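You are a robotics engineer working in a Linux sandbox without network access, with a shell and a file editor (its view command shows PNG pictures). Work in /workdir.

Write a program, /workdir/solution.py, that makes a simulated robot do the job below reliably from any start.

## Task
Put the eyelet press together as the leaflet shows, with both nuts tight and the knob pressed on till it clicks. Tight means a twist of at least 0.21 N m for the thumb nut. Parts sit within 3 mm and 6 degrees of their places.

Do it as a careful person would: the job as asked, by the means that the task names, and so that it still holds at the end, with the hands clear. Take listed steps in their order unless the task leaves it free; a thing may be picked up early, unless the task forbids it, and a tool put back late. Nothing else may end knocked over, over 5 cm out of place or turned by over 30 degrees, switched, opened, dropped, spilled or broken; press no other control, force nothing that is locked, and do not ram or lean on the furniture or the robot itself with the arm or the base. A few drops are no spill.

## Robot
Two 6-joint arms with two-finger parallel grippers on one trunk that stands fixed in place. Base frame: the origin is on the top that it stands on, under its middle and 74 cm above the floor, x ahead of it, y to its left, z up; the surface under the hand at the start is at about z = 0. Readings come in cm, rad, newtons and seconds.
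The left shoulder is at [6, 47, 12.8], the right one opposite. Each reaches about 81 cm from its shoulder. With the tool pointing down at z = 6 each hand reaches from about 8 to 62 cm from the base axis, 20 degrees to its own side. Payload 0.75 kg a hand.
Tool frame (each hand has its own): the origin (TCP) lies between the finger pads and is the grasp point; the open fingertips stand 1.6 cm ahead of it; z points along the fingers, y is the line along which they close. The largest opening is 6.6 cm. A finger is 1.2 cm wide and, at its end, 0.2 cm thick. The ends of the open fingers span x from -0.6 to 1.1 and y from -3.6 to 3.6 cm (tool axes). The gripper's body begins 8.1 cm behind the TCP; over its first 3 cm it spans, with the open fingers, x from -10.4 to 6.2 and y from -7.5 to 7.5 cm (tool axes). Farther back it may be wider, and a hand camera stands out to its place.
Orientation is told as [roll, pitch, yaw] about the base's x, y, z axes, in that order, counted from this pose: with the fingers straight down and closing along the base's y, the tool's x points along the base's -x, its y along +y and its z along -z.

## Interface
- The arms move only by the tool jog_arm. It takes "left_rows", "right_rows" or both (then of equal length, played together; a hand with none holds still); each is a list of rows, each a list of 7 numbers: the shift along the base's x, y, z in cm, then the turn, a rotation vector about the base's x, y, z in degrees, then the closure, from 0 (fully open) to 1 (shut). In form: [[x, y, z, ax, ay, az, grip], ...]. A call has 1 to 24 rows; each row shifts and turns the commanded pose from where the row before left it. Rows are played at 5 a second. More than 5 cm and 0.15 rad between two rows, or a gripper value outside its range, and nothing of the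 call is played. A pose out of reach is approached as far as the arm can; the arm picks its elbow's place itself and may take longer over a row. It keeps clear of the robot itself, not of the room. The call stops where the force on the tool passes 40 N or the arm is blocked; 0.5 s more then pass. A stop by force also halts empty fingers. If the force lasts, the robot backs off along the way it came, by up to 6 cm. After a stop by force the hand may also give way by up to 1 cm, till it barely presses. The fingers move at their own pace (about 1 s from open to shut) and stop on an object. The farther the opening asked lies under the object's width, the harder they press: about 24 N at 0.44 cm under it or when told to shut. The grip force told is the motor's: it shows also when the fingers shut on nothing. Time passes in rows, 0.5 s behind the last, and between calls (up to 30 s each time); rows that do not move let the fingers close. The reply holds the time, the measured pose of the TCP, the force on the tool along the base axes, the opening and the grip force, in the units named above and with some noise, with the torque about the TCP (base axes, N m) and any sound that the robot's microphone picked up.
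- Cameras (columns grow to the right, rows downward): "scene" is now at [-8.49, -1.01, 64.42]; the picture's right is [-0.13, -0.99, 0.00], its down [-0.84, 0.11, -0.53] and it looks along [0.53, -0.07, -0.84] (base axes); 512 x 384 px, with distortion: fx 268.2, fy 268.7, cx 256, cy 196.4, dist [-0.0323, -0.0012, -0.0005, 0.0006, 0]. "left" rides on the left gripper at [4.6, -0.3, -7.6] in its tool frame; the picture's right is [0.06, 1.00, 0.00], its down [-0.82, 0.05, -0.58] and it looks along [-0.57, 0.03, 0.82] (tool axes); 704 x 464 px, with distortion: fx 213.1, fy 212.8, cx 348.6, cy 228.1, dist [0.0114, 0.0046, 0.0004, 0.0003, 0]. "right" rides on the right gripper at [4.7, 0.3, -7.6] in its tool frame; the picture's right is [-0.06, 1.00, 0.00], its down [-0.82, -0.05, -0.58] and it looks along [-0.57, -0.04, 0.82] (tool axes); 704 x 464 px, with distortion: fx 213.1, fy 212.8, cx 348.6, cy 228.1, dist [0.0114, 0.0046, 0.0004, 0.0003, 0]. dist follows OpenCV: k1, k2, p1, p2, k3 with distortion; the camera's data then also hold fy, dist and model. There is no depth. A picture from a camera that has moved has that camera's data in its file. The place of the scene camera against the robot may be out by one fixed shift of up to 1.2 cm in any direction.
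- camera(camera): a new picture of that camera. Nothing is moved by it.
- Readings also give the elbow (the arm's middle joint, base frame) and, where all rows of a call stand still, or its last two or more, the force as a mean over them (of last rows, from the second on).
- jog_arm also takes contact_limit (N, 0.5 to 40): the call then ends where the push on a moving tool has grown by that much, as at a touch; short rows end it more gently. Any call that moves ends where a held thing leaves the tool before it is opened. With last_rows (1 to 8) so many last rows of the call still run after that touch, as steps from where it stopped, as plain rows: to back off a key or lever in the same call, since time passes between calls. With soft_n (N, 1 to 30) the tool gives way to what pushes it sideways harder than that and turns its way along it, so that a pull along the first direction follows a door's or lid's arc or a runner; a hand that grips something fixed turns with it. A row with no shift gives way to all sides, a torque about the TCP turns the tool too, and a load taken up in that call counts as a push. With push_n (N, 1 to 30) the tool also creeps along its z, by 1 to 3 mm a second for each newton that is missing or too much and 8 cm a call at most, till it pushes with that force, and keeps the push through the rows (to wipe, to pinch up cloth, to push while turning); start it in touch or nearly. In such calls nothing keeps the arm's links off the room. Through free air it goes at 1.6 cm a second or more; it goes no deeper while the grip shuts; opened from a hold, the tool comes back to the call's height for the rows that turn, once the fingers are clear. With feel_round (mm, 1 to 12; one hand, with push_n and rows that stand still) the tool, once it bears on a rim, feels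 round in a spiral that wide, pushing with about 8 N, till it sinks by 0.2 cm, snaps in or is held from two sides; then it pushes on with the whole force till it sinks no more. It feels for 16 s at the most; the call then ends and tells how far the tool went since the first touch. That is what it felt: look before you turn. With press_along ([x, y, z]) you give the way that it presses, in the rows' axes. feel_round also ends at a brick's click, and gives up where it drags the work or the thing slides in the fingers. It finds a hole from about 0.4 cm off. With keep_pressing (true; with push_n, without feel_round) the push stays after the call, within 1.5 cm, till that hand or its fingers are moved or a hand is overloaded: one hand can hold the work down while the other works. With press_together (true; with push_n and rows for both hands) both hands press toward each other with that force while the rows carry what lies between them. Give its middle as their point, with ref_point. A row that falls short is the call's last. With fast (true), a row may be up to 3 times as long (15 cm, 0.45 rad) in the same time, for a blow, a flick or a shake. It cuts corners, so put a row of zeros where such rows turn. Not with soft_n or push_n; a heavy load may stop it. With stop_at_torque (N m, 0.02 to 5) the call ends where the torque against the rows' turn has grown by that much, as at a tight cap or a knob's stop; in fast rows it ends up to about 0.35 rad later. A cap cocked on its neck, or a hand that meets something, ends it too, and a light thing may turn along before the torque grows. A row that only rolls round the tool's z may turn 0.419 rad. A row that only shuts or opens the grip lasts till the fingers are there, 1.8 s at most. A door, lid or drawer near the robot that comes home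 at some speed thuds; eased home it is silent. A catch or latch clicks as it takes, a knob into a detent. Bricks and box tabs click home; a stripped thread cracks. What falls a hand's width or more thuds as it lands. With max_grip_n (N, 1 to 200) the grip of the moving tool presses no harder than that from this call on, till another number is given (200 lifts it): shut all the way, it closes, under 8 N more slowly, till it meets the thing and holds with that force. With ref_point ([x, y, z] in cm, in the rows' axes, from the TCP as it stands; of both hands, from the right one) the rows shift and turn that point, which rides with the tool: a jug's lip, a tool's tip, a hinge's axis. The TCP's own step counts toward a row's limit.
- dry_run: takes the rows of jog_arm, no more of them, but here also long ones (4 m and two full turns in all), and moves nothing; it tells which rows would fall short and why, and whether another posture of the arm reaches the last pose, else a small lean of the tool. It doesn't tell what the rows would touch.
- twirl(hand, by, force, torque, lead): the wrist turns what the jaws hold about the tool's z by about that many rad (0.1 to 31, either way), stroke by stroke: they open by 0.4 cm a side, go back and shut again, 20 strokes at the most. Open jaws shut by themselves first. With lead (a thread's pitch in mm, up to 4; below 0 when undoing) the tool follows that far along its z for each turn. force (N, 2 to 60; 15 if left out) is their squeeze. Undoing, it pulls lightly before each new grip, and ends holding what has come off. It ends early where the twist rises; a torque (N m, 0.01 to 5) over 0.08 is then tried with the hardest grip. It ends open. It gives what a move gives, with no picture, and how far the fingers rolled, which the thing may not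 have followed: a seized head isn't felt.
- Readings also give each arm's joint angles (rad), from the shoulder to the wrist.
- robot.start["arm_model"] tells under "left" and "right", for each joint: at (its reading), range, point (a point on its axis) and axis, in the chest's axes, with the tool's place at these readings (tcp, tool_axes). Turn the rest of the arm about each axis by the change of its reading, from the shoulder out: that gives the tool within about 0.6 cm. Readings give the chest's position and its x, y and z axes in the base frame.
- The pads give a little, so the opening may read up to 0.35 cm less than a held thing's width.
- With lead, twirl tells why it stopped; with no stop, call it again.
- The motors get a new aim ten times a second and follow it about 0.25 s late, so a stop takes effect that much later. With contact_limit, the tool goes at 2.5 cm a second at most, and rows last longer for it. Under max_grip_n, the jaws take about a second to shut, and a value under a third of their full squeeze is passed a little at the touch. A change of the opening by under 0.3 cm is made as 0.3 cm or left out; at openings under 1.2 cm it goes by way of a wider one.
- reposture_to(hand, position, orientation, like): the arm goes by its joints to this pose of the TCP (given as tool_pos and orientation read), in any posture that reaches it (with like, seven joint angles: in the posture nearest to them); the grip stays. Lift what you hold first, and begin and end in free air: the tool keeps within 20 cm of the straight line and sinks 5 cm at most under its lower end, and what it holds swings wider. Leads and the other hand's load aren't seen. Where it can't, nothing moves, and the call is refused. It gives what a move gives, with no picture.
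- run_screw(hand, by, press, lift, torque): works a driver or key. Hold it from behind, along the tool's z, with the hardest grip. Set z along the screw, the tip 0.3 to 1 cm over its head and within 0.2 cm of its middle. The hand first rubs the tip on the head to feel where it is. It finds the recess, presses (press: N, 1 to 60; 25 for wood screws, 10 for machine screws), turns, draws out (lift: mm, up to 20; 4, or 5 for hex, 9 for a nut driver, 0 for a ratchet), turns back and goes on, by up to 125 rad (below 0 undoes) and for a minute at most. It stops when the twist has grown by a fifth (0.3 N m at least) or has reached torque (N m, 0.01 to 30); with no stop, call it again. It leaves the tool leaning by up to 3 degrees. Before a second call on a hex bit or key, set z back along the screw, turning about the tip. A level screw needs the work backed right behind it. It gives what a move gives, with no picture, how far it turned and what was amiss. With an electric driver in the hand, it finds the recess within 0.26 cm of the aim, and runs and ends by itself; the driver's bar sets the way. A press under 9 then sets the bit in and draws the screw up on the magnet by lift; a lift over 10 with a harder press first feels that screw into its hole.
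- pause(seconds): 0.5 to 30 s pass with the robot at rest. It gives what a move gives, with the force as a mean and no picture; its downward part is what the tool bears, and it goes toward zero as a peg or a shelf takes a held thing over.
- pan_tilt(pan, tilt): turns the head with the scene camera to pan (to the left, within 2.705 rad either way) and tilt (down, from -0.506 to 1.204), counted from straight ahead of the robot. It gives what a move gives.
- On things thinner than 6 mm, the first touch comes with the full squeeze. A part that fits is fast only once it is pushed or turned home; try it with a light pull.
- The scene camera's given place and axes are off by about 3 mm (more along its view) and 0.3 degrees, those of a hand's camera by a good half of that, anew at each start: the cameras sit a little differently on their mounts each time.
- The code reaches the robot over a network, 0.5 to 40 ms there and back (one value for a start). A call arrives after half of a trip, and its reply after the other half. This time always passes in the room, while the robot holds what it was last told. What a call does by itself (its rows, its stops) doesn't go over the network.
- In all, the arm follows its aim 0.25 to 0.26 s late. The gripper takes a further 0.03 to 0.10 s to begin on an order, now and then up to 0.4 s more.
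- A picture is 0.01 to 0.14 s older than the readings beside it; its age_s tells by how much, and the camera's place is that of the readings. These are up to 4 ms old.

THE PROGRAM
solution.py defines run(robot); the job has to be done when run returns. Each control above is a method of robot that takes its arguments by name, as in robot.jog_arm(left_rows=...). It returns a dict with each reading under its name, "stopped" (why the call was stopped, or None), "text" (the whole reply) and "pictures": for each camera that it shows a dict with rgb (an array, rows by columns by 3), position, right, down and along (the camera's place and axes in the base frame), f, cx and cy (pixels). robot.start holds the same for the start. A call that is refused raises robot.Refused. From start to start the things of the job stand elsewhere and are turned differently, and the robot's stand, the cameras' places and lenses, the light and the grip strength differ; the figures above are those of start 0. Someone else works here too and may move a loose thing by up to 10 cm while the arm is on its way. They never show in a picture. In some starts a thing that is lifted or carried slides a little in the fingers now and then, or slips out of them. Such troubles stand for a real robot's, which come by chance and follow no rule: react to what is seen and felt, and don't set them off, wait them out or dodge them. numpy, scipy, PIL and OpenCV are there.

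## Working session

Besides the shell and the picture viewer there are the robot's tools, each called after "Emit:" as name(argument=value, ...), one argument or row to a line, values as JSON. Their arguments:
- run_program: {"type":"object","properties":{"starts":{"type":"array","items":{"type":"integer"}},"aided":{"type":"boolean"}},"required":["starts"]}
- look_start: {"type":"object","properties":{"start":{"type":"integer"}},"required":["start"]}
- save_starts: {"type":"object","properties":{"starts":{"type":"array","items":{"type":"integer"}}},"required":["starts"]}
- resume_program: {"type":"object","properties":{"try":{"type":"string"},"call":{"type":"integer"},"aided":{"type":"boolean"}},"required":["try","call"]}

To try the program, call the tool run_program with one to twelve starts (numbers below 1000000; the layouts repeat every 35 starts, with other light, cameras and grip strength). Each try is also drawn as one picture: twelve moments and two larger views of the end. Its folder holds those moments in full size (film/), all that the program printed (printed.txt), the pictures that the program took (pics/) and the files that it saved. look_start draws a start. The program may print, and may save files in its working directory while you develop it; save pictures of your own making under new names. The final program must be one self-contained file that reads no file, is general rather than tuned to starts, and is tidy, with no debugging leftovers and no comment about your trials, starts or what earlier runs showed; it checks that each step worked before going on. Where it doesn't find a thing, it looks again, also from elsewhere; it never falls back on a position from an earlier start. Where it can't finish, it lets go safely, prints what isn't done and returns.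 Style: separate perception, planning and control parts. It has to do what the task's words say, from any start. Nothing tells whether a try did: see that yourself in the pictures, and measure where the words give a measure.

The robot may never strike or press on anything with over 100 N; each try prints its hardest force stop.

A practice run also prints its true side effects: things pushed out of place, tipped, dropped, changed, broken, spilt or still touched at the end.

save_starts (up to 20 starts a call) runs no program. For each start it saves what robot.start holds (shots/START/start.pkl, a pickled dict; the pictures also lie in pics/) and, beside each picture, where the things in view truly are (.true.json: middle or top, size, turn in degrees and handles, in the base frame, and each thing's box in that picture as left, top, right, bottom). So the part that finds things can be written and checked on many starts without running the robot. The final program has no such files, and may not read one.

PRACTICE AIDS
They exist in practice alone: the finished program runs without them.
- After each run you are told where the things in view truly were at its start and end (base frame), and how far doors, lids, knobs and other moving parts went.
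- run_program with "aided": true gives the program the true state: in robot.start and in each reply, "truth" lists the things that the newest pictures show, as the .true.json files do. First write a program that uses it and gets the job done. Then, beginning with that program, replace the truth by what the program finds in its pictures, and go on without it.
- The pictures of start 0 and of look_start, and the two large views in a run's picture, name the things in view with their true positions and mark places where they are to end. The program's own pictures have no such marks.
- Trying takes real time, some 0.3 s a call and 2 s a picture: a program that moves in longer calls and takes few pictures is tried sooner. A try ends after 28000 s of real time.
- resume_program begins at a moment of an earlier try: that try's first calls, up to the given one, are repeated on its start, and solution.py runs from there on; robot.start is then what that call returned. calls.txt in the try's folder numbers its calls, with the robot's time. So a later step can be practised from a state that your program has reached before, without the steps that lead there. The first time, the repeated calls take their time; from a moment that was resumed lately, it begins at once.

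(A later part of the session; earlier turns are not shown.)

```bash
cd /workdir && cat src/e_world.py src/f_plan.py
```

```text
# ======================================================================================
# Perception, second half: what lies where.
# ======================================================================================

class World:
    """What is known of the work place. The bed fixes the frame, even if its board slides."""

    def __init__(self):
        self.bed = self.board = self.leaflet = None
        self.parts = [Part(step.kind) for step in LEAFLET]
        self.seated = []

    @property
    def fixture(self):
        return [self.bed, self.board, *self.seated]

    @property
    def things(self):
        return [self.bed, self.board, self.leaflet, *(p for p in self.parts if p.pose is not None)]

    def host(self, step):
        return next((part for part in self.seated if part.kind is step.host), None)

    def seat(self, step):
        """Where a step's part belongs, given how its host sits."""
        if step.host is None:
            return self.bed.pose @ step.seat
        hosts_seat = next(earlier.seat for earlier in LEAFLET if earlier.kind is step.host)
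        return self.host(step).pose @ inv(hosts_seat) @ step.seat

    def register(self, view, doubt):
        """Refine a view's pose on the bed, the board and the seated parts."""
        return Alignment(view, [view], self.fixture, self.things, doubt, 4).search().refine()

    def refit(self, part, views, covariance):
        """Refine a part's pose; returns the share of its edges that the views bear out."""
        return Alignment(part, views, [part], self.things, covariance, 2).search().refine().agreement


# ======================================================================================
# Planning: clear routes, grasps, and where the free hand watches from.
# ======================================================================================

class Mishap(Exception):
    """A step went otherwise than planned."""


class Obstacles:
    """Things to keep clear of. Room is the gap beyond a thing's berth, told up to AMPLE."""

    AMPLE = 3.0

    def __init__(self, bodies):
        self.bodies = bodies
        self.skeletons = [body.skeleton for body in bodies]
        self.reach = np.array([[body.berth + self.AMPLE] for body in bodies])
        self.low = np.array([points.min(0) for points in self.skeletons]) - self.reach
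        self.high = np.array([points.max(0) for points in self.skeletons]) + self.reach

    def room(self, movers):
        """The room that the movers have at each obstacle."""
        room = np.full(len(self.bodies), self.AMPLE)
        for mover in movers:
            points = mover.skeleton
            low, high = points.min(0), points.max(0)
            for i in np.flatnonzero(((high > self.low) & (low < self.high)).all(1)):
                body, theirs = self.bodies[i], self.skeletons[i]
                ours = points[((points > self.low[i]) & (points < self.high[i])).all(1)]
                theirs = theirs[((theirs > low - self.reach[i]) & (theirs < high + self.reach[i])).all(1)]
                for solid, near in ((body, ours), (mover, theirs)):
                    if len(near):
                        room[i] = min(room[i], solid.distance(near).min() - body.berth)
        return room

    def room_for_arm(self, linkage, tool, opening, load=None):
        """The same for an arm, with its own upper arm last. The load's pose is in tool axes."""
        *movers, upper_arm, _ = linkage.bodies(tool, opening)
        own = upper_arm.distance(np.vstack([body.corners for body in movers[:3]])).min() - 2.0
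        if load:
            movers.append(Body(load.shape, tool @ load.pose))
        return np.r_[self.room(movers), min(own, self.AMPLE)]


def between(A, B, share):
    return nudged(A, share * gap(A, B))


def drawn_in(linkage, tool, reach):
    """The tool pose drawn level toward the shoulder till the wrist is within reach of it."""
    wrist = tool[:3, 3] - linkage.HAND * tool[:3, 2] - linkage.shoulder
    excess = norm(wrist[:2]) - math.sqrt(max(reach ** 2 - wrist[2] ** 2, 20.0 ** 2))
    return shifted(tool, -max(excess, 0) * unit(wrist * [1, 1, 0]))


class Router:
    """Finds a clear way for one arm, as one tool pose for each row; slower where it is tight."""

    MARGIN = 1.2

    def __init__(self, linkage, obstacles, opening, load):
        self.linkage, self.obstacles, self.opening, self.load = linkage, obstacles, opening, load

    def room(self, tool):
        return self.obstacles.room_for_arm(self.linkage, tool, self.opening, self.load).min()

    def _ways_out(self, tool):
        ways = []
        for first in ([tool], [tool, shifted(tool, -5 * tool[:3, 2])]):
            ways.append(first)
            for height in (10, 16, 22, 28, 34):
                rise = height - first[-1][2, 3]
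                if rise > 1:
                    high = drawn_in(self.linkage, shifted(first[-1], rise * EZ), 58.5)
                    ways.append(first + [high])
        return ways + [way + [drawn_in(self.linkage, way[-1], 44)] for way in ways
                       if way[-1][2, 3] > 15]

    def _length(self, A, B):
        step = gap(A, B)
        return norm(step[:3]) + 10 * norm(step[3:])

    def _leg(self, A, B, needed):
        """The poses from A to B, or None if they come too near to something."""
        qa, qb = self.linkage.joints(A), self.linkage.joints(B)
        straight = norm(gap(A, B)[3:]) < 0.1 and abs(qa[0] - qb[0]) < 0.3
        shares = np.linspace(0, 1, 9)

        def at(share):
            return between(A, B, share) if straight else self.linkage.tool(qa + share * (qb - qa))

        steps = [gap(*pair) for pair in itertools.pairwise(map(at, shares))]
        lengths = np.cumsum([0] + [max(norm(s[:3]), 32 * norm(s[3:])) + 1e-6 for s in steps])
        poses, done, room = [], 0.0, self.room(A)
        while done < lengths[-1]:
            done += np.clip(1.0 + 1.3 * room, 1.0, 3.6 if self.load else 4.4)
            tool = at(np.interp(done, lengths, shares))
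            room = self.room(tool)
            if room < needed(tool):
                return None
            poses.append(tool)
        return poses

    def route(self, start, goal):
        ends = [(start, min(self.room(start), 0.1)), (goal, self.room(goal))]

        def needed(tool):
            return min(self.MARGIN, *(room - 0.15 + 0.1 * max(self._length(end, tool) - 4, 0)
                                      for end, room in ends))

        outs, ins = ([way for way in self._ways_out(end)
                      if all(self.linkage.strain(T) < np.inf for T in way[1:])]
                     for end in (start, goal))
        options = [list(itertools.pairwise(a + b[::-1])) for a in outs for b in ins]
        legs = {}
        for option in sorted(options, key=lambda pairs: sum(self._length(*p) + 1 for p in pairs)):
            keys = [A.tobytes() + B.tobytes() for A, B in option]
            if any(legs.get(key, []) is None for key in keys):
                continue
            for key, (A, B) in zip(keys, option):
                legs[key] = legs.get(key) or self._leg(A, B, needed)
                if legs[key] is None:
                    break
            else:
                return [tool for key in keys for tool in legs[key]]
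        return None


PAD = np.array([0.2, 0, FINGERTIP])     # the point between the fingertips, in tool axes
LOOK_FROM = 4.5                         # how far short of a grasp the hand takes its last look
HOVER = 2.0                             # how far short of its first gate a part arrives


def backed(tool, distance):
    return shifted(tool, -distance * tool[:3, 2])


@dataclass(eq=False)
class Grasp:
    tool: np.ndarray    # in the part's frame
    width: float
    cost: float

    @property
    def wide(self):
        return self.width + 1.6

    @property
    def loose(self):
        return self.width + 0.7


@lru_cache(maxsize=None)
def grasps_of(kind):
    itself, grasps = Obstacles([Body(kind.shape, pose(), 0)]), []
    bites = ((0.3, 0.5), (0.7, 0.0), (1.2, 0.15))
    for hold, degrees, (bite, cost) in itertools.product(kind.holds, range(-180, 180, 10), bites):
        height, closing, width = hold
        along = tipped(degrees, closing) @ (-EZ if abs(closing[2]) < 0.5 else EX)
        R = np.c_[np.cross(closing, along), closing, along]
        tool = pose(height * EZ - R @ (PAD - bite * EZ), R)
        bodies = [*fingers_at(tool, width + 0.1), *fingers_at(backed(tool, 2), width + 0.4),
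                  Body(GRIPPER, backed(tool, -1.5))]
        if itself.room(bodies).min() > 0:
            grasps.append(Grasp(tool, width, cost))
    return grasps


class Station:
    """A pose in which a part rests, with what it costs to hold it there in each way."""

    def __init__(self, kind, at, hands):
        self.hands, self.grasps = hands, grasps_of(kind)    # a hand is a linkage with its obstacles
        self.tools = np.array([[at @ S @ g.tool for S in kind.symmetries] for g in self.grasps])
        self.costs = np.full((len(hands), *self.tools.shape[:2]), np.inf)
        for grasp, twin in np.argwhere(self.tools[:, :, 2, 2] < -0.3):
            tool = self.tools[grasp, twin]
            lean = math.acos(min(-tool[2, 2], 1))
            for hand, (linkage, _) in enumerate(hands):
                self.costs[hand, grasp, twin] = linkage.strain(tool) + lean ** 2
        self.checked = set()

    def check(self, hand, grasp):
        """Look into the best twin for a hand and grasp; False if that changes its cost."""
        way = hand, grasp, self.costs[hand, grasp].argmin()
        if way in self.checked:
            return True
        self.checked.add(way)
        self.costs[way] += self.trouble(*self.hands[hand], self.grasps[grasp], self.tools[way[1:]])
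        return False

    def tool(self, hand, grasp):
        return self.tools[grasp, self.costs[hand, grasp].argmin()]

    def trouble(self, linkage, obstacles, grasp, tool):
        worst = 0.0
        for at in (tool, backed(tool, 2), backed(tool, LOOK_FROM), shifted(tool, 3 * EZ)):
            room = obstacles.room_for_arm(linkage, at, grasp.wide).min()
            if room < 0:
                return np.inf
            worst = max(worst, 0.5 * linkage.strain(at) + 2 * max(0.4 - room, 0))
        return worst


class Seat(Station):
    """A part's place in the press."""

    def __init__(self, step, at, hands):
        super().__init__(step.kind, at, hands)
        self.step, self.axis = step, at[:3, 2]

    def shortfall(self, linkage, obstacles, grasp, tool):
        """How far short of the seat the fingers have to let go."""
        for short in np.arange(0, self.step.drop + 0.01, 0.2):
            at = shifted(tool, short * self.axis)
            if obstacles.room_for_arm(linkage, at, grasp.loose).min() > 0:
                return short
        return np.inf

    def trouble(self, linkage, obstacles, grasp, tool):
        short = self.shortfall(linkage, obstacles, grasp, tool)
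        if short == np.inf:
            return np.inf
        worst = 0.0
        for at in (backed(shifted(tool, short * self.axis), 2),
                   shifted(tool, (self.step.gates[0] + HOVER) * self.axis)):
            if obstacles.room_for_arm(linkage, at, grasp.loose).min() < 0:
                return np.inf
            worst = max(worst, linkage.strain(at))
        return 0.5 * worst + short


@dataclass(eq=False)
class Move:
    """Taking a part and leaving it elsewhere."""

    hand: int
    grasp: Grasp
    take: np.ndarray
    leave: np.ndarray
    target: Station


def first_move(source, stops, seat, regrasps):
    """The first move of the cheapest way from source to seat with so many regrasps at stops."""
    grasp_costs = np.array([grasp.cost for grasp in source.grasps])
    best = {station: station.costs.min(2) for station in (source, *stops, seat)}
    for _ in range(6000):
        layers = [[source], *[stops] * regrasps, [seat]]
        arrived, trail = np.zeros(1), []
        for here, there in itertools.pairwise(layers):
            taking, leaving = (np.array([best[s] + grasp_costs / 2 for s in layer]).reshape(len(layer), -1)
                               for layer in (here, there))
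            holding = arrived[:, None] + taking
            total = holding.min(0) + leaving
            arrived = total.min(1)
            trail.append((here, there, holding.argmin(0), total.argmin(1)))
        if arrived[0] == np.inf:
            return None
        index, sound = 0, True
        for here, there, came_from, held_by in reversed(trail):
            way = divmod(held_by[index], len(grasp_costs))
            target, index = there[index], came_from[held_by[index]]
            for station in (target, here[index]):
                sound &= station.check(*way)
                best[station][way] = station.costs[way].min()
        if sound:
            return Move(way[0], source.grasps[way[1]], source.tool(*way), target.tool(*way), target)
    return None


def gazing(eye, target, mount):
    """The tool pose whose camera is at eye and has the target just beyond the fingertips."""
    sight = unit(target - eye)
    across = unit(np.cross(EZ, sight))
    along = tipped(22, across) @ sight
    R = np.c_[np.cross(across, along), across, along]
    return pose(eye - R @ mount[:3, 3], R)


def vantage(arm, obstacles, target, merit):
    """The best tool pose from which to watch a target; merit rates a pose from 0 to 1."""
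    options = [(-0.25, arm.pose)]
    for azimuth, pitch, distance in itertools.product(range(0, 360, 15), (12, 25, 40, 55), (16, 20, 26)):
        eye = target + distance * tipped(azimuth, EZ) @ tipped(-pitch) @ EX
        tool = gazing(eye, target, arm.mount)
        options.append((0.1 * arm.linkage.strain(tool), tool))
    rated = [(merit(tool) * (1 - cost), tool) for cost, tool in options if cost < 0.6]
    for _, tool in sorted(rated, key=lambda option: -option[0]):
        if obstacles.room_for_arm(arm.linkage, tool, arm.opening).min() > 1.0:
            return tool
    return None
```

```bash
cd /workdir && cat src/g_control.py src/h_task.py
```

```text
# ======================================================================================
# Control: one arm with its gripper and camera.
# ======================================================================================

class Arm:
    """Moves a hand to true poses, making up for the soft joints' sag and friction."""

    def __init__(self, robot, name):
        self.robot, self.name = robot, name
        self.side = 1 if name == "left" else -1
        self.linkage = Linkage(self.side)
        self.deviation = Deviation(self.linkage)
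        self.held, self.load = None, None   # the part in the fingers, and its body in tool axes
        self.q = self.picture = self.read_mount = self.mount = None
        self.heard = ""
        self._read(robot.start)
        self.closure = float(np.clip(1 - self.opening / FULL_OPENING, 0, 1))
        self._forget_command()

    @property
    def pose(self):
        return self.deviation.true_pose(self.q)

    @property
    def bodies(self):
        return self.linkage.bodies(self.pose, self.opening)

    @property
    def lag(self):
        return self.linkage.joints(self.command) - self.q

    def _read(self, reply):
        roll, pitch, yaw = reply[f"{self.name}_orientation"]
        turn = rot(EZ * yaw) @ rot(EY * pitch) @ rot(EX * roll) @ POINTING_DOWN
        angles = np.delete(reply[f"{self.name}_joint angles"], 2)
        angles[[0, 3, 5]] *= -self.side
        self._set_reading(pose(reply[f"{self.name}_tool_pos"], turn), angles)
        self.opening = reply[f"{self.name}_opening"]
        self.heard = reply.get("text", "")

    def _set_reading(self, tool, angles):
        """Merge the rounded readings of the tool's pose and of the joints."""
        weights = np.repeat([0.08, 1], 3)
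        J = weights[:, None] * self.linkage.jacobian(angles)
        error = weights * gap(self.linkage.tool(angles), tool)
        q = angles + np.linalg.solve(J.T @ J + np.eye(6), J.T @ error)
        self.deviation.travel(0 if self.q is None else norm(q - self.q))
        self.q = q
        self.carry_along()

    def carry_along(self):
        if self.held:
            self.held.pose = self.pose @ self.load.pose

    def note_hold(self, part):
        """Take the part, where it is now, to be fixed in the fingers; None for empty fingers."""
        self.held, self.load = part, part and Body(part.shape, inv(self.pose) @ part.pose)

    def _forget_command(self):
        self.command = self.linkage.tool(self.q)
        self.extra_slack = np.zeros((2, 6))

    def take_command(self):
        """Command the present pose outright, so that later rows count from a known one."""
        self._forget_command()
        R = self.command[:3, :3] @ POINTING_DOWN
        angles = [math.atan2(R[2, 1], R[2, 2]), -math.asin(R[2, 0]), yaw_of(R)]
        self._read(self.robot.reposture_to(hand=self.name, position=self.command[:3, 3].tolist(),
                                           orientation=angles))

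    def _jog(self, commands, **options):
        """Play one row, or more if it is too long, to each commanded pose."""
        rows = []
        for command in commands:
            step = gap(self.command, command)
            count = int(max(norm(step[:3]) / 4.95, norm(step[3:]) / 0.149)) + 1
            rows += [np.r_[step[:3] / count, step[3:] / count / DEG, self.closure].tolist()] * count
            self.command = command
        for first in range(0, len(rows), 24):
            reply = self.robot.jog_arm(**{f"{self.name}_rows": rows[first:first + 24]}, **options)
            self._read(reply)
            if reply["stopped"]:
                self._forget_command()
                raise Mishap(f"the {self.name} arm stopped: {reply['stopped']}")

    def follow(self, path):
        """Go through true poses, one for each row."""
        q, lag, commands = self.q, self.lag, []
        for tool in path:
            before, q = q, self.deviation.joints_for(tool)
            low, high = self.linkage.slack(q)
            lag = (lag + 20 * (q - before)).clip(low, high)
            commands.append(self.linkage.tool(q + lag))
        self._jog(commands)
        at_edge = (lag == low) | (lag == high)
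        self.extra_slack[:] = 0.8 * (self.lag - np.where(at_edge, lag, self.lag.clip(low, high)))

    def glide(self, goal, stride=0.7):
        """A short straight move."""
        start, step = self.pose, gap(self.pose, goal)
        count = int(max(norm(step[:3]), 15 * norm(step[3:])) / stride) + 1
        self.follow([between(start, goal, share) for share in np.r_[0.2, 1:count + 1] / count])

    def _command_for(self, point, place):
        """The command, shifted but not turned, that brings a point of the tool to rest at a place."""
        low, high = self.linkage.slack(self.q) + self.extra_slack
        relaxed = self.linkage.tool(self.q + (low + high) / 2)
        wrist = -self.linkage.HAND * EZ
        command = shifted(self.command, apply(relaxed, wrist) - apply(self.command, wrist))
        for _ in range(150):
            aim = self.linkage.joints(command)
            rest = self.q.clip(aim - high, aim - low)
            error = place - apply(self.deviation.true_pose(rest), point)
            if norm(error) < 0.02:
                break
            command = shifted(command, 0.7 * error)
        return command

    def _learn_slack(self, before):
        """Correct the edges of the slack that the joints have met, and by half the other ones."""
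        low, high = self.lag - self.linkage.slack(self.q) - self.extra_slack
        up = np.where(self.q - before > 7e-4, 0.5 * high, high.clip(0))
        down = np.where(before - self.q > 7e-4, 0.5 * low, low.clip(None, 0))
        self.extra_slack += [down + up / 2, up + down / 2]

    def feed(self, point, goal, direction, steer=True, patience=2, effort=0.3):
        """Move a point of the tool along a direction to a goal in small steps; returns what is left.

        It steers onto the line through the goal, or else gives way sideways. Where it sticks, it
        leans on by the effort (cm of command) and feels round that line for so many more steps.
        """
        across = swing(EZ, direction)[:, :2]
        ahead, aside, stuck = 0.0, np.zeros(2), 0
        while True:
            here, before = apply(self.pose, point), self.q
            left = (goal - here) @ direction
            if left < 0.07 or stuck > (patience if left > 0.15 else 0):
                return left
            aside = aside * bool(stuck) + (goal - here) @ across * bool(steer or stuck)
            if stuck > 3:
                aside += 0.04 * math.sqrt(stuck - 2) * rot(EZ * 1.3 * stuck)[:2, 0]
            aside = aside.clip(-0.25, 0.25)
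            stride = min(0.25 if steer else 0.5, left)
            self._jog([self._command_for(point, here + across @ aside + (stride + ahead) * direction)])
            gained = (apply(self.pose, point) - here) @ direction
            stuck = stuck + 1 if gained < 0.45 * stride else 0
            if steer and not stuck and not ahead:
                self._learn_slack(before)
            ahead = min(ahead + stride - gained, effort) if stuck else 0.0

    def ease(self, direction, distance):
        """Move off gently, then go on straight."""
        start = self.pose
        self.feed(PAD, apply(start, PAD) + 0.45 * direction, direction, effort=1.0)
        self.glide(shifted(start, distance * direction))

    def relax(self):
        """Take the pressure off whatever the hand touches, without moving it."""
        middle = (self.linkage.slack(self.q) + self.extra_slack).mean(0)
        self._jog([self.linkage.tool(self.q + middle)])

    def set_opening(self, opening):
        closure = float(np.clip(1 - opening / FULL_OPENING, 0, 1))
        if abs(closure - self.closure) > 0.01:
            self.closure = closure
            self._jog([self.command])

    def twirl(self, by, **options):
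        reply = self.robot.twirl(hand=self.name, by=by, **options)
        self._read(reply)
        self._forget_command()
        self.closure = float(np.clip(1 - self.opening / FULL_OPENING, 0, 1))
        return reply

    def _take_picture(self):
        self.picture = self.robot.camera(camera=self.name)["pictures"][self.name]

    def calibrate_camera(self):
        """Find the camera's true place on the hand from the fingers in its picture."""
        self._take_picture()
        self.read_mount = inv(self.linkage.tool(self.q)) @ camera_pose(self.picture)
        view = View(self.picture, self.read_mount, pose(), [])
        fingers = fingers_at(pose(), self.opening)
        Alignment(view, [view], fingers, [], spread(0.17, 0.17)).search().refine()
        self.mount = view.pose

    def view_from(self, tool, others):
        """The last picture's camera at a tool pose, with the robot's parts that may be in the way."""
        own = self.linkage.bodies(tool, self.opening)
        return View(self.picture, tool, self.mount, own[:2] + own[4:] + others + [MAST])

    def view(self, others):
        self._take_picture()
        self._set_reading(camera_pose(self.picture) @ inv(self.read_mount), self.q)
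        return self.view_from(self.pose, others)


# ======================================================================================
# The job.
# ======================================================================================

class Cell:
    """Both arms among the things: looking and getting about."""

    def __init__(self, robot):
        self.robot, self.world = robot, World()
        self.arms = [Arm(robot, "left"), Arm(robot, "right")]

    def other(self, arm):
        return self.arms[arm is self.arms[0]]

    def standing(self, *ignored):
        """Everything that stays where it is."""
        bodies = [TABLE, MAST, *(arm.bodies[-1] for arm in self.arms), *self.world.things]
        return [body for body in bodies if body not in ignored]

    def _route(self, arm, goal):
        obstacles = Obstacles(self.standing(arm.held) + self.other(arm).bodies[:-1])
        return Router(arm.linkage, obstacles, arm.opening, arm.load).route(arm.pose, goal)

    def park(self, arm):
        goal = pose([20, 50 * arm.side, 24], tipped(-45 * arm.side, EZ) @ POINTING_DOWN)
        if not arm.held and norm(gap(arm.pose, goal)) > 2:
            arm.follow(self._route(arm, goal) or [arm.pose])

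    def travel(self, arm, goal, *later):
        """Go to a tool pose; the other arm makes room for it and for any later poses."""
        other = self.other(arm)
        in_the_way = Obstacles(other.bodies[:-1])
        if any(in_the_way.room(arm.linkage.bodies(tool, FULL_OPENING)).min() < 1 for tool in (goal, *later)):
            self.park(other)
        path = self._route(arm, goal)
        if path is None:
            self.park(other)
            path = self._route(arm, goal)
        if path is None:
            raise Mishap(f"no clear way for the {arm.name} arm")
        arm.follow(path)

    def look(self, arm):
        """A picture from a hand, placed exactly against the bed."""
        view = arm.view(self.other(arm).bodies)
        fit = self.world.register(view, arm.deviation.doubt(arm.q))
        if fit.agreement > 0.4:
            arm.deviation.learn(arm.q, view.pose, fit.information)
            arm.carry_along()
        else:
            view.pose = arm.pose
        return view

    def watch(self, arm, target, *later):
        """Bring a free hand's camera to where it adds most to what the other hand sees."""
        worker = self.other(arm)
        swept = [body for tool in (worker.pose, *later)
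                 for body in worker.linkage.bodies(tool, FULL_OPENING)]
        points = target + np.array(list(itertools.product((-1.5, 0, 1.5), repeat=3)))
        theirs = unit(target - (worker.pose @ worker.mount)[:3, 3])
        blinds = worker.bodies

        def merit(tool):
            view = arm.view_from(tool, blinds)
            sight = target - view.eye
            return (view.shows(points, [self.world.leaflet]).mean() / math.sqrt(norm(sight))
                    * norm(np.cross(unit(sight), theirs)) * norm(unit(sight)[:2]))

        arm.set_opening(FULL_OPENING)
        tool = vantage(arm, Obstacles(self.standing() + swept), target, merit)
        if tool is not None and norm(gap(arm.pose, tool)) > 0.1:
            self.travel(arm, tool)


class Assembler:
    """Does the steps of the leaflet, checking each."""

    def __init__(self, cell):
        self.cell, self.world, self.arms = cell, cell.world, cell.arms

    def plan(self, step, part):
        hands = [(arm.linkage, Obstacles(self.cell.standing(part))) for arm in self.arms]
        source, seat = Station(part.kind, part.pose, hands), Seat(step, self.world.seat(step), hands)
        move = first_move(source, [], seat, 0)
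        if move is None:
            raise Mishap(f"no way to take the {part.kind.name} to its place")
        return move

    def pick(self, arm, part, move):
        arm.set_opening(move.grasp.wide)
        self.cell.travel(arm, backed(move.take, LOOK_FROM), move.take)
        views = [self.cell.look(arm)]
        if self.world.refit(part, views, spread((0.4, 0.4, 0.12), (1.5, 1.5, 3))) < 0.4:
            raise Mishap(f"the {part.kind.name} is not where it was")
        take = part.nearest_twin(part.pose, move.take @ inv(move.grasp.tool)) @ move.grasp.tool
        arm.glide(backed(take, 2.2))
        arm.glide(backed(take, 0.8))
        arm.feed(PAD, apply(take, PAD), take[:3, 2])
        arm.set_opening(0)
        if abs(arm.opening + 0.15 - move.grasp.width) > 0.4:
            raise Mishap(f"the fingers missed the {part.kind.name}")
        part.pose = shifted(part.pose, -apply(inv(arm.pose), part.middle)[1] * arm.pose[:3, 1])
        arm.note_hold(part)
        arm.ease(EZ, 3)

    def measure_hold(self, arm, views):
        part = arm.held
        if self.world.refit(part, views, spread(0.2, 3)) < 0.3:
            raise Mishap(f"the {part.kind.name} has moved in the fingers")
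        arm.note_hold(part)

    def line_up(self, arm, step, short):
        """Hold the part square on its axis, a given way short of its seat."""
        part = arm.held
        for attempt in range(5):
            self.measure_hold(arm, [self.cell.look(each) for each in self.arms])
            seat = self.world.seat(step)
            part.pose = part.nearest_twin(part.pose, seat)
            arm.note_hold(part)
            goal = seat @ pose(short * EZ)
            error = gap(part.pose, goal)
            if norm(error[:3]) < 0.35 and norm(error[3:]) < (0.8 + 0.3 * attempt) * DEG:
                return
            arm.glide(goal @ inv(arm.load.pose), 0.4)

    def insert(self, arm, step, move):
        part, seat = arm.held, move.target
        hover = shifted(move.leave, (step.gates[0] + HOVER) * seat.axis)
        self.cell.travel(arm, hover, move.leave)
        release = seat.shortfall(*seat.hands[move.hand], move.grasp, move.leave)
        stops = [gate + 0.8 for gate in step.gates[1:]] + [release]
        for gate, stop in zip(step.gates, stops):
            self.cell.watch(self.cell.other(arm), apply(self.world.seat(step), gate * EZ), move.leave)
            self.line_up(arm, step, gate + 0.8)
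            at, tip = self.world.seat(step), arm.load.pose[:3, 3]
            left = arm.feed(tip, apply(at, (gate - 0.4) * EZ), -at[:3, 2], patience=12)
            if left < 0.2:
                left = arm.feed(tip, apply(at, stop * EZ), -at[:3, 2], steer=False, patience=5, effort=0.6)
            if left > 0.2 and step.kind is not NUT:
                raise Mishap(f"the {part.kind.name} stuck {left:.1f} cm short")

    def let_go(self, arm, grasp):
        arm.note_hold(None)
        arm.set_opening(grasp.loose)
        arm.ease(-arm.pose[:3, 2], 3)

    def check_seat(self, step, part):
        seat = self.world.seat(step)
        part.pose = seat
        agreement = self.world.refit(part, [self.cell.look(arm) for arm in self.arms], spread(0.1, 1))
        error = gap(seat, part.nearest_twin(part.pose, seat))
        if agreement < 0.3 or norm(error[:3]) > 0.25 or norm(error[3:]) > 5 * DEG:
            raise Mishap(f"the {part.kind.name} does not sit in its place")
        self.world.seated.append(part)

    def do(self, step):
        part = next(p for p in self.world.parts if p.kind is step.kind and p not in self.world.seated)
        move = self.plan(step, part)
        arm = self.arms[move.hand]
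        self.pick(arm, part, move)
        self.insert(arm, step, move)
        self.let_go(arm, move.grasp)
        self.check_seat(step, part)
```

```bash
cd /workdir && cat mk.py dev/aid.py dev/x9.py dev/wrap.py dev/lib.py show.py tr.sh dev/t23.py dev/x7.py; ls runs; du -sh runs; df -h . | tail -1
```

```text
"""mk.py EXPERIMENT [RUN STEP|end]: build solution.py for development"""
import sys,glob,pickle,numpy as np
src=''.join(open(f).read() for f in sorted(glob.glob('/workdir/src/[a-y]_*.py')))
res='None'
if len(sys.argv)>2:
    log=pickle.load(open(glob.glob(f'/workdir/runs/{sys.argv[2]}*/log.pkl')[0],'rb'))
    e=[e for e in log if (e.get('tag')=='step' and str(e['i'])==sys.argv[3]) or e.get('tag')==sys.argv[3]][0]; print('resume after call',e['n'])
    def r(x):
        if isinstance(x,np.ndarray): return 'np.array(%r)'%x.tolist()
        if isinstance(x,dict): return '{'+','.join('%r:%s'%(k,r(v)) for k,v in x.items())+'}'
        if isinstance(x,list): return '['+','.join(map(r,x))+']'
        return repr(x)
    res=r(e['state'])
x='' if sys.argv[1]=='-' else '\nRESUME='+res+'\n'+open('/workdir/dev/aid.py').read()+''.join(open(f'/workdir/dev/{n}.py').read() for n in sys.argv[1].split(','))
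open('/workdir/solution.py','w').write(src+x+open('/workdir/dev/wrap.py').read())
KINDS={k.name:k for k in (EDGE_GUIDE,BOTTOM_DIE,SPRING,RAM,TOP_DIE,HEAD,NUT,PLUNGER,LEVER,PIN,KNOB)}
def aided_world(w,th):
    bd=[t for t in th if t['name']=='bottom die'][0]['centre']; B=pose([bd[0]-3,bd[1]-16,.9])
    w.bed=Body(bed_shape(),B); w.board=Body(board_shape(),B); w.leaflet=Body(leaflet_shape(),B@pose([23.5,0,-.9]),1.5)
    for t in th:
        if t['name'] in KINDS:
            k=KINDS[t['name']]; p=next(p for p in w.parts if p.kind is k and p.pose is None)
            R=rot(EZ*(t['yaw']+90)*DEG)@tipped(-t['tilt']); p.pose=pose(np.array(t['centre'])-R@k.shape.middle,R)
def restore(c,st):
    w=c.world; w.bed=Body(bed_shape(),st['bed']); w.board=Body(board_shape(),st['bed']); w.leaflet=Body(leaflet_shape(),st['leaflet'],1.5)
    for p,T in zip(w.parts,st['parts']): p.pose=T
    w.seated=[w.parts[i] for i in st['seated']]
    for a,d in zip(c.arms,st['arms']):
        a.deviation.state,a.deviation.covariance=d['state'].copy(),d['cov'].copy()
        for k in ('mount','read_mount','command','extra_slack','closure'): setattr(a,k,d[k])
def begin(robot):
    c=Cell(robot)
    if RESUME:
        restore(c,RESUME)
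        for a in c.arms: a._take_picture()
        return c
    aided_world(c.world,robot.start['truth'])
    for a in c.arms: a.take_command(); a.calibrate_camera()
    for a in c.arms: c.park(a)
    for a in c.arms:
        for x,y in ((-10,20),(10,20)):
            c.travel(a,pose(apply(c.world.bed.pose,[x,y*a.side,20.5]),rot(-EZ*80*DEG*a.side)@rot(-EY*10*DEG)@POINTING_DOWN)); c.look(a)
    return c
def run(robot):
    c=begin(robot); A=Assembler(c)
    for st in LEAFLET[len(c.world.seated):7]: A.do(st)


# ---------------------------------------------------------------- development only
import pickle as _pickle, time as _time, traceback as _tb
class _Proxy:
    def __init__(s, robot):
        s._r = robot; s.Refused = robot.Refused; s.start = robot.start; s.log = [dict(call='start', kw={}, r=s._pack(robot.start), t=_time.time())]; s.n = 0; s.truth = robot.start.get('truth'); s.pics = {}
    def _pack(s, r):
        r = dict(r)
        if r.get('pictures'):
            r['pictures'] = {k: {**p, 'rgb': cv2.imencode('.jpg', p['rgb'][..., ::-1], [cv2.IMWRITE_JPEG_QUALITY, 96, cv2.IMWRITE_JPEG_SAMPLING_FACTOR, cv2.IMWRITE_JPEG_SAMPLING_FACTOR_444])[1], 'jpg': 1} for k, p in r['pictures'].items()}
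        return r
    def __getattr__(s, name):
        f = getattr(s._r, name)
        def g(**kw):
            t = _time.time(); s.n += 1
            r = f(**kw); s.log.append(dict(call=name, n=s.n, kw=kw, r=s._pack(r), t=t, dt=_time.time() - t))
            for p in (r.get('pictures') or {}).values(): p['n'] = s.n
            if r.get('truth'): s.truth = r['truth']
            extra = [l for l in r.get('text', '').split('\n') if l and not l.startswith(('left_', 'right_', 'time_s', 'chest', 'head pan', 'truth', 'left joints allow', 'right joints allow'))]
            if extra and name != 'camera': say('   >', name, ' | '.join(extra)[:400])
            return r
        return g
_P = None; _T = open('trace.txt', 'w')
def say(*a): print(_P.n if _P else 0, *a, file=_T, flush=True)
def note(tag, **k):
    if _P: _P.log.append(dict(call='note', tag=tag, n=_P.n, **k))
def _g(d): return '[%5.1f %5.1f %5.1f mm %4.1f %4.1f %4.1f]' % (*(d[:3] * 10), *(d[3:] / DEG))
def _patch(cls, name):
    def deco(f):
        old = getattr(cls, name); setattr(cls, name, lambda s, *a, **k: f(old, s, *a, **k))
    return deco
_C = []
def _state():
    c = _C[0]; w = c.world
    return dict(bed=w.bed and w.bed.pose, leaflet=w.leaflet and w.leaflet.pose, parts=[p.pose for p in w.parts], seated=[w.parts.index(p) for p in w.seated],
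                arms=[dict(pose=a.pose, opening=a.opening, held=a.held and w.parts.index(a.held), state=a.deviation.state.copy(), cov=a.deviation.covariance.copy(), mount=a.mount, read_mount=a.read_mount, command=a.command, extra_slack=a.extra_slack.copy(), closure=a.closure) for a in c.arms])
@_patch(Cell, '__init__')
def _(old, s, *a): old(s, *a); _C[:] = [s]
@_patch(View, '__init__')
def _(old, s, picture, *a): old(s, picture, *a); s.n = picture.get('n', 0)
@_patch(World, 'register')
def _(old, s, view, *a, **k):
    T = view.pose; fit = old(s, view, *a, **k); say('      register', _g(gap(T, view.pose)), '%.2f' % fit.agreement, sum(map(len, fit.outlines)))
    note('view', pic=view.n, pose=view.pose, before=T, mount=view.mount, state=_state()); return fit
@_patch(World, 'refit')
def _(old, s, part, views, *a, **k):
    T = part.pose; r = old(s, part, views, *a, **k); say('     refit', part.kind.name, _g(gap(T, part.nearest_twin(part.pose, T))), '%.2f' % r, 'at', _g(gap(pose(), part.nearest_twin(inv(s.bed.pose) @ part.pose, pose()))), [v.n for v in views])
    note('refit', part=s.parts.index(part) if part in s.parts else None, pics=[v.n for v in views], before=T, state=_state()); return r
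_F = []
@_patch(Arm, '_jog')
def _(old, s, *a, **k):
    old(s, *a, **k)
    if _F: _F.append(_F[0]())
@_patch(Arm, 'feed')
def _(old, s, point, goal, d, *a, **k):
    B = np.eye(3) if abs(d[2]) > .99 else swing(EZ, -d); T = s.pose; f = lambda: '%.0f,%.0f,%.0f' % tuple((apply(s.pose, point) - goal) @ B * 100 + .0); _F[:] = [f, f()]
    try: return old(s, point, goal, d, *a, **k)
    finally: say('    feed', ' '.join(_F[1:]), '| turned', (gap(T, s.pose)[3:] / DEG).round(1)); _F.clear()
@_patch(Arm, 'follow')
def _(old, s, path): old(s, path); say('       follow', s.name, len(path), _g(gap(path[-1], s.pose)))
@_patch(Arm, 'set_opening')
def _(old, s, o, *a, **k):
    n = _P.n; old(s, o, *a, **k)
    if _P.n > n: say('    opening', s.name, '%.2f -> %.2f' % (o, s.opening))
@_patch(Mishap, '__init__')
def _(old, s, *a): Exception.__init__(s, *a); say('!! MISHAP', *a)
@_patch(Assembler, 'do')
def _(old, s, step, *a):
    say('STEP', LEAFLET.index(step), step.kind.name, 'real %.0f' % (_time.time() - _P.log[0]['t'])); note('step', i=LEAFLET.index(step), state=_state()); return old(s, step, *a)
@_patch(Assembler, 'plan')
def _(old, s, *a, **k):
    t = _time.time(); m = old(s, *a, **k); L = s.arms[m.hand].linkage
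    f = lambda T: '%s lean %2.0f az %4.0f q5 %4.0f' % (T[:3, 3].round(1), angle_between(T[:3, 2], -EZ) / DEG, np.arctan2(T[1, 2], T[0, 2]) / DEG, L.joints(T)[5] / DEG)
    say('  plan', 'LR'[m.hand], m.grasp.cost, '|', f(m.take), '|', f(m.leave), type(m.target).__name__, '%.1fs' % (_time.time() - t)); return m
_run = run
def run(robot):
    global _P
    _P = _Proxy(robot); t0 = _time.time()
    np.set_printoptions(precision=2, suppress=True, linewidth=200)
    try: _run(_P)
    except Exception: print(_tb.format_exc()[-700:]); say(_tb.format_exc())
    finally:
        say('END real %.0f s, in calls %.0f s' % (_time.time() - t0, sum(e.get('dt', 0) for e in _P.log)))
        if _C: note('end', state=_state())
        _pickle.dump(_P.log, open('log.pkl', 'wb'))
import glob,pickle,json,time,sys,os
for _f in sorted(glob.glob('/workdir/src/[a-y]_*.py')): exec(compile(open(_f).read(),_f,'exec'))
from PIL import Image
from scipy.spatial.transform import Rotation as Rot
np.set_printoptions(precision=2,suppress=True,linewidth=200)
def tp(r,h): return pose(r[h+'_tool_pos'],Rot.from_euler('xyz',r[h+'_orientation']).as_matrix()@POINTING_DOWN)
def draw(view,bodies,scenery=(),sc=2,crop=None,at=None,flip=True):
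    im=cv2.resize(view.rgb,None,fx=sc,fy=sc,interpolation=cv2.INTER_CUBIC)
    for k,b in enumerate(bodies):
        o=Outline(view,[b],list(bodies)+list(scenery),max(1.5,6/sc))
        if not len(o): continue
        for p in (o.in_picture()[0]+0.5)*sc-0.5: cv2.circle(im,(int(round(p[0])),int(round(p[1]))),1 if sc>1.6 else 0,(255,0,255) if k==0 else (0,255,0),-1)
    if crop:
        c=view.project(bodies[0].middle if at is None else at)*sc; im=cv2.getRectSubPix(im,crop,(float(c[0]),float(c[1])))
    return np.ascontiguousarray(im[::-1,::-1]) if flip and view.size[0]==704 else im
def label(im,t):
    im=np.ascontiguousarray(im); cv2.putText(im,t,(3,14),0,.5,(0,0,0),3); cv2.putText(im,t,(3,14),0,.5,(255,255,0),1); return im
def sheet(ims,cols,name='a'):
    h=max(i.shape[0] for i in ims); w=max(i.shape[1] for i in ims); M=np.zeros((h*((len(ims)+cols-1)//cols),w*min(cols,len(ims)),3),np.uint8)
    for k,i in enumerate(ims): M[h*(k//cols):h*(k//cols)+i.shape[0],w*(k%cols):w*(k%cols)+i.shape[1]]=i
    Image.fromarray(M).save(f'/workdir/view/{name}.png')
def load(run): return pickle.load(open(glob.glob(f'/workdir/runs/{run}*/log.pkl')[0],'rb'))
def unpic(e):
    p=dict(next(iter(e['r']['pictures'].values()))); p['rgb']=cv2.imdecode(p['rgb'],-1); return p
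KINDS={k.name:k for k in (EDGE_GUIDE,BOTTOM_DIE,SPRING,RAM,TOP_DIE,HEAD,NUT,PLUNGER,LEVER,PIN,KNOB)}
LK=[Linkage(1),Linkage(-1)]
def survey_set(d):
    log=pickle.load(open(d+'/log.pkl','rb')); s=int(d.split('start')[1]); views=[]
    for e in log:
        if e['call']=='camera': last=e
        if e.get('tag')=='bed': B=e['pose']; sc=unpic(last)
        if e.get('tag')=='view':
            i=int(e['arm']=='right'); bod=[LK[k].bodies(*e['arms'][k]) for k in (0,1)]
            v=View(unpic(last),e['pose'],e['mount'],bod[i][:2]+bod[i][4:]+bod[1-i]+[MAST]); v.name=e['arm']; views.append(v)
    th=json.load(open(f'/workdir/shots/{s%35}/pics/000_scene.true.json'))['things']; bd=[t for t in th if t['name']=='bottom die'][0]['centre']; W=B@inv(pose([bd[0]-3,bd[1]-16,.9]))
    truth=[(KINDS[t['name']],apply(W,t['centre']),t['tilt'],t['yaw']) for t in th if t['name'] in KINDS]
    return s,B,sc,views,truth
SURVEYS=sorted(glob.glob('/workdir/runs/01[56]_*'))
def unpic(e):
    p=dict(next(iter(e['r']['pictures'].values()))); p['rgb']=cv2.imdecode(p['rgb'],-1)
    if p.get('jpg'): p['rgb']=np.ascontiguousarray(p['rgb'][...,::-1])
    return p
def world_of(st):
    w=World(); w.bed=Body(bed_shape(),st['bed']); w.board=Body(board_shape(),st['bed']); w.leaflet=Body(leaflet_shape(),st['leaflet'],1.5)
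    for p,T in zip(w.parts,st['parts']): p.pose=T
    w.seated=[w.parts[i] for i in st['seated']]; return w
def view_of(log,n):
    c=next(e for e in log if e['call']=='camera' and e['n']==n); e=[e for e in log if e.get('tag')=='view' and e['pic']==n][-1]; i=int(c['kw']['camera']=='right')
    bod=[LK[k].bodies(e['pose'] if k==i else a['pose'],a['opening']) for k,a in enumerate(e['state']['arms'])]
    v=View(unpic(c),e['pose'],e['mount'],bod[i][:2]+bod[i][4:]+bod[1-i]+[MAST]); v.n=n; return v
def best_q(r,h):
    L=LK[h=='right']; T=tp(r,h); q=np.delete(r[h+'_joint angles'],2)*([-1,1,1,-1,1,-1] if h=='left' else 1); J=L.jacobian(q); W=np.r_[np.full(3,1/.007),np.full(9,1/.0006)]
    A=np.vstack([J,np.eye(6)])*W[:,None]; b=np.r_[gap(L.tool(q),T),np.zeros(6)]*W; d=np.linalg.lstsq(A,b,rcond=None)[0]; best_q.res=b-A@d; return q+d
def plot(series,name='a',H=220,Wd=1000,sc=None):
    im=np.full((H*len(series),Wd,3),255,np.uint8)
    for k,S in enumerate(series):
        lo,hi=min(np.min(s) for s in S),max(np.max(s) for s in S); cv2.putText(im,'%.1f .. %.1f'%(lo,hi),(3,k*H+14),0,.45,(0,0,0)); cv2.line(im,(0,k*H),(Wd,k*H),(0,0,0)); Y=lambda v:k*H+H-8-(v-lo)/(hi-lo+1e-9)*(H-16)
        if lo<0<hi: cv2.line(im,(0,int(Y(0))),(Wd,int(Y(0))),(190,190,190))
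        for v,c in zip(S,((255,0,0),(0,0,255),(0,160,0),(200,0,200),(0,180,180))):
            P=np.c_[10+np.arange(len(v))*(Wd-20)/len(v),Y(np.array(v))].astype(np.int32); cv2.polylines(im,[P],False,c,1,cv2.LINE_AA)
            for p in P: cv2.circle(im,tuple(p),2,c,-1)
    sheet([im],1,name)
def motion(run,h):
    log=load(run); C=tp(log[0]['r'],h); out=[]
    for e in log:
        if e['call']=='jog_arm' and h+'_rows' in e['kw']:
            Cs=[]
            for r in e['kw'][h+'_rows']: C=nudged(C,np.r_[r[:3],np.array(r[3:6])*DEG]); Cs.append(C)
            out.append((Cs,best_q(e['r'],h),best_q.res,e))
        if e['call']=='reposture_to' and e['kw']['hand']==h:
            C=tp({h+'_tool_pos':e['kw']['position'],h+'_orientation':e['kw']['orientation']},h); out.append(([C],best_q(e['r'],h),best_q.res,e))
    return out
"""show.py RUN N [N..] [-r] [-zZOOM]: overlay of the refit noted at call N (or of picture N)"""
exec(open('/workdir/dev/lib.py').read())
log=load(sys.argv[1]); ims=[]; raw='-r' in sys.argv; z=[float(a[2:]) for a in sys.argv if a.startswith('-z')]; z=z[0] if z else 1
for n in [int(a) for a in sys.argv[2:] if a[0]!='-']:
    E=[e for e in log if e.get('tag')=='refit' and e['n']==n and e['part'] is not None]
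    if E and '-f' not in sys.argv:
        e=E[-1]; w=world_of(e['state']); p=w.parts[e['part']]
        for k in e['pics']:
            v=view_of(log,k); sc=z*min(6,150/(213*max(p.shape.radius,2.2)/norm(v.eye-p.middle))*(1.4 if p.shape.radius>4 else 1))
            ims.append(label(draw(v,[] if raw else [p]+[b for b in w.fixture if b is not p],w.things,sc,(500,400),p.middle),str(k)))
    else:
        e=[e for e in log if e.get('tag')=='view' and e['pic']==n][-1]; w=world_of(e['state']); ims.append(label(draw(view_of(log,n),[] if raw else w.things,[],z),str(n)))
sheet(ims,2 if len(ims)<5 or ims[0].shape[1]>600 else 3)
#!/bin/bash
# tr.sh RUN [from to]
grep -v "follow\|register" /workdir/runs/$1*/trace.txt | awk -v a=${2:-0} -v b=${3:-99999} '$1+0>=a && $1+0<=b && $1 ~ /^[0-9]+$/ || /Error/' | sed 's/  */ /g' | cut -c1-${W:-300}
exec(open('/workdir/dev/lib.py').read())
log=load(sys.argv[1])
for e in log:
    if e['call']=='camera': th=e['r'].get('truth',[])
    if e.get('tag')=='refit':
        w=world_of(e['state']); p=w.parts[e['part']]; T=[t for t in th if t['name']==p.kind.name]
        if T:
            t=min(T,key=lambda t:norm(t['centre']-p.middle)); print(e['n'],p.kind.name,((p.middle-t['centre'])*10).round(1),'tilt %.1f true %d'%(angle_between(p.pose[:3,2],EZ)/DEG,t['tilt']))
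st=log[-1]['state']; w=world_of(st); T=st['arms'][0]['pose']; print(apply(inv(T)@w.bed.pose,[[0,6.2,14.8],[0,-6.2,14.8]]))
r=log[-2]['r']; print(r['left_ft_force'])
def down(p,yaw,tilt=0): return pose(p,rot(EZ*yaw*DEG)@rot(-EY*tilt*DEG)@POINTING_DOWN)
def run(robot):
    arms=[Arm(robot,'left'),Arm(robot,'right')]
    for a in arms: a.calibrate_camera()
    things=[TABLE,MAST,Body(Shape(2).box((10,40),(-16,10),(0,15.7)),pose())]
    def go(a,T):
        o=arms[a is arms[0]]; p=Router(a.linkage,Obstacles(things+o.bodies+a.bodies[-1:]),a.opening,None).route(a.pose,T)
        if p is None: print('no route',a.name,T[:3,3]); return False
        a.follow(p); note('arrive',arm=a.name,goal=T,pose=a.pose,q=a.q,lags=a.lags.copy()); return True
    for a in arms: go(a,down([20,a.side*50,24],-a.side*45))
    robot.pan_tilt(pan=0,tilt=1.05)
    pic=robot.camera(camera='scene')['pictures']['scene']; v=View(pic,camera_pose(pic),pose(),arms[0].bodies+arms[1].bodies)
    r,g,b=np.moveaxis(v.image+5,2,0); n,_,stats,cent=cv2.connectedComponentsWithStats(((b>1.35*r)&(b>1.15*g)).astype(np.uint8)); best=(0,None)
    for s,c in list(zip(stats,cent))[1:]:
        if s[4]>300:
            bed=Body(bed_shape(),pose(v.on_level(c,3.1)-2.2*EZ)); best=max(best,(Alignment(bed,[v],[bed],[],spread((1.5,1.5,.6),(.3,.3,5))).search().refine().agreement,bed),key=lambda t:t[0])
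    bed=best[1]; print(best[0],bed.pose[:3,3],yaw_of(bed.pose)); bed.pose=pose([*bed.pose[:2,3],.9],rot(EZ*yaw_of(bed.pose))); board=Body(board_shape(),bed.pose)
    things[2:]=[bed,board,Body(leaflet_shape(),bed.pose@pose([23,0,-.9]),1.5)]; note('bed',pose=bed.pose)
    for a,spots in zip(arms,([(-10,36),(12,36),(12,20),(-10,20),(-8,6)],[(-12,-36),(12,-36),(12,-20),(10,-4),(-10,-4),(-10,-20)])):
        for x,y in spots:
            T=down(apply(bed.pose,[x,y,20.5]),-a.side*80,10 if abs(y)>10 else 20)
            if a.linkage.strain(T)==np.inf: print('unreachable',x,y); continue
            if go(a,T):
                v=a.view(arms[a is arms[0]]); f=Alignment(v,[v],[bed,board],[],a.deviation.doubt(a.q),5).search().refine(); d=gap(a.pose,v.pose)
                a.deviation.learn(a.q,v.pose,f.information); note('view',arm=a.name,pose=v.pose,mount=v.mount,d=d,agreement=f.agreement,arms=[(b.pose,b.opening) for b in arms])
        go(a,down([20,a.side*50,24],-a.side*45))
002_start1
004_start0
005_start0
006_start0
007_start0
008_start0
009_start0
010_start0
010_start1
010_start4
011_start4
012_start4
013_start4
014_start0
015_start9
016_start1
016_start12
016_start13
016_start18
016_start2
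016_start24
016_start26
016_start31
016_start33
016_start34
016_start4
016_start7
017_start0
017_start1
017_start2
018_start0
019_start0
020_start0
020_start1
021_start0
022_start0
548M	runs
/dev/vda        252G  2.1G   80G   3% /
```

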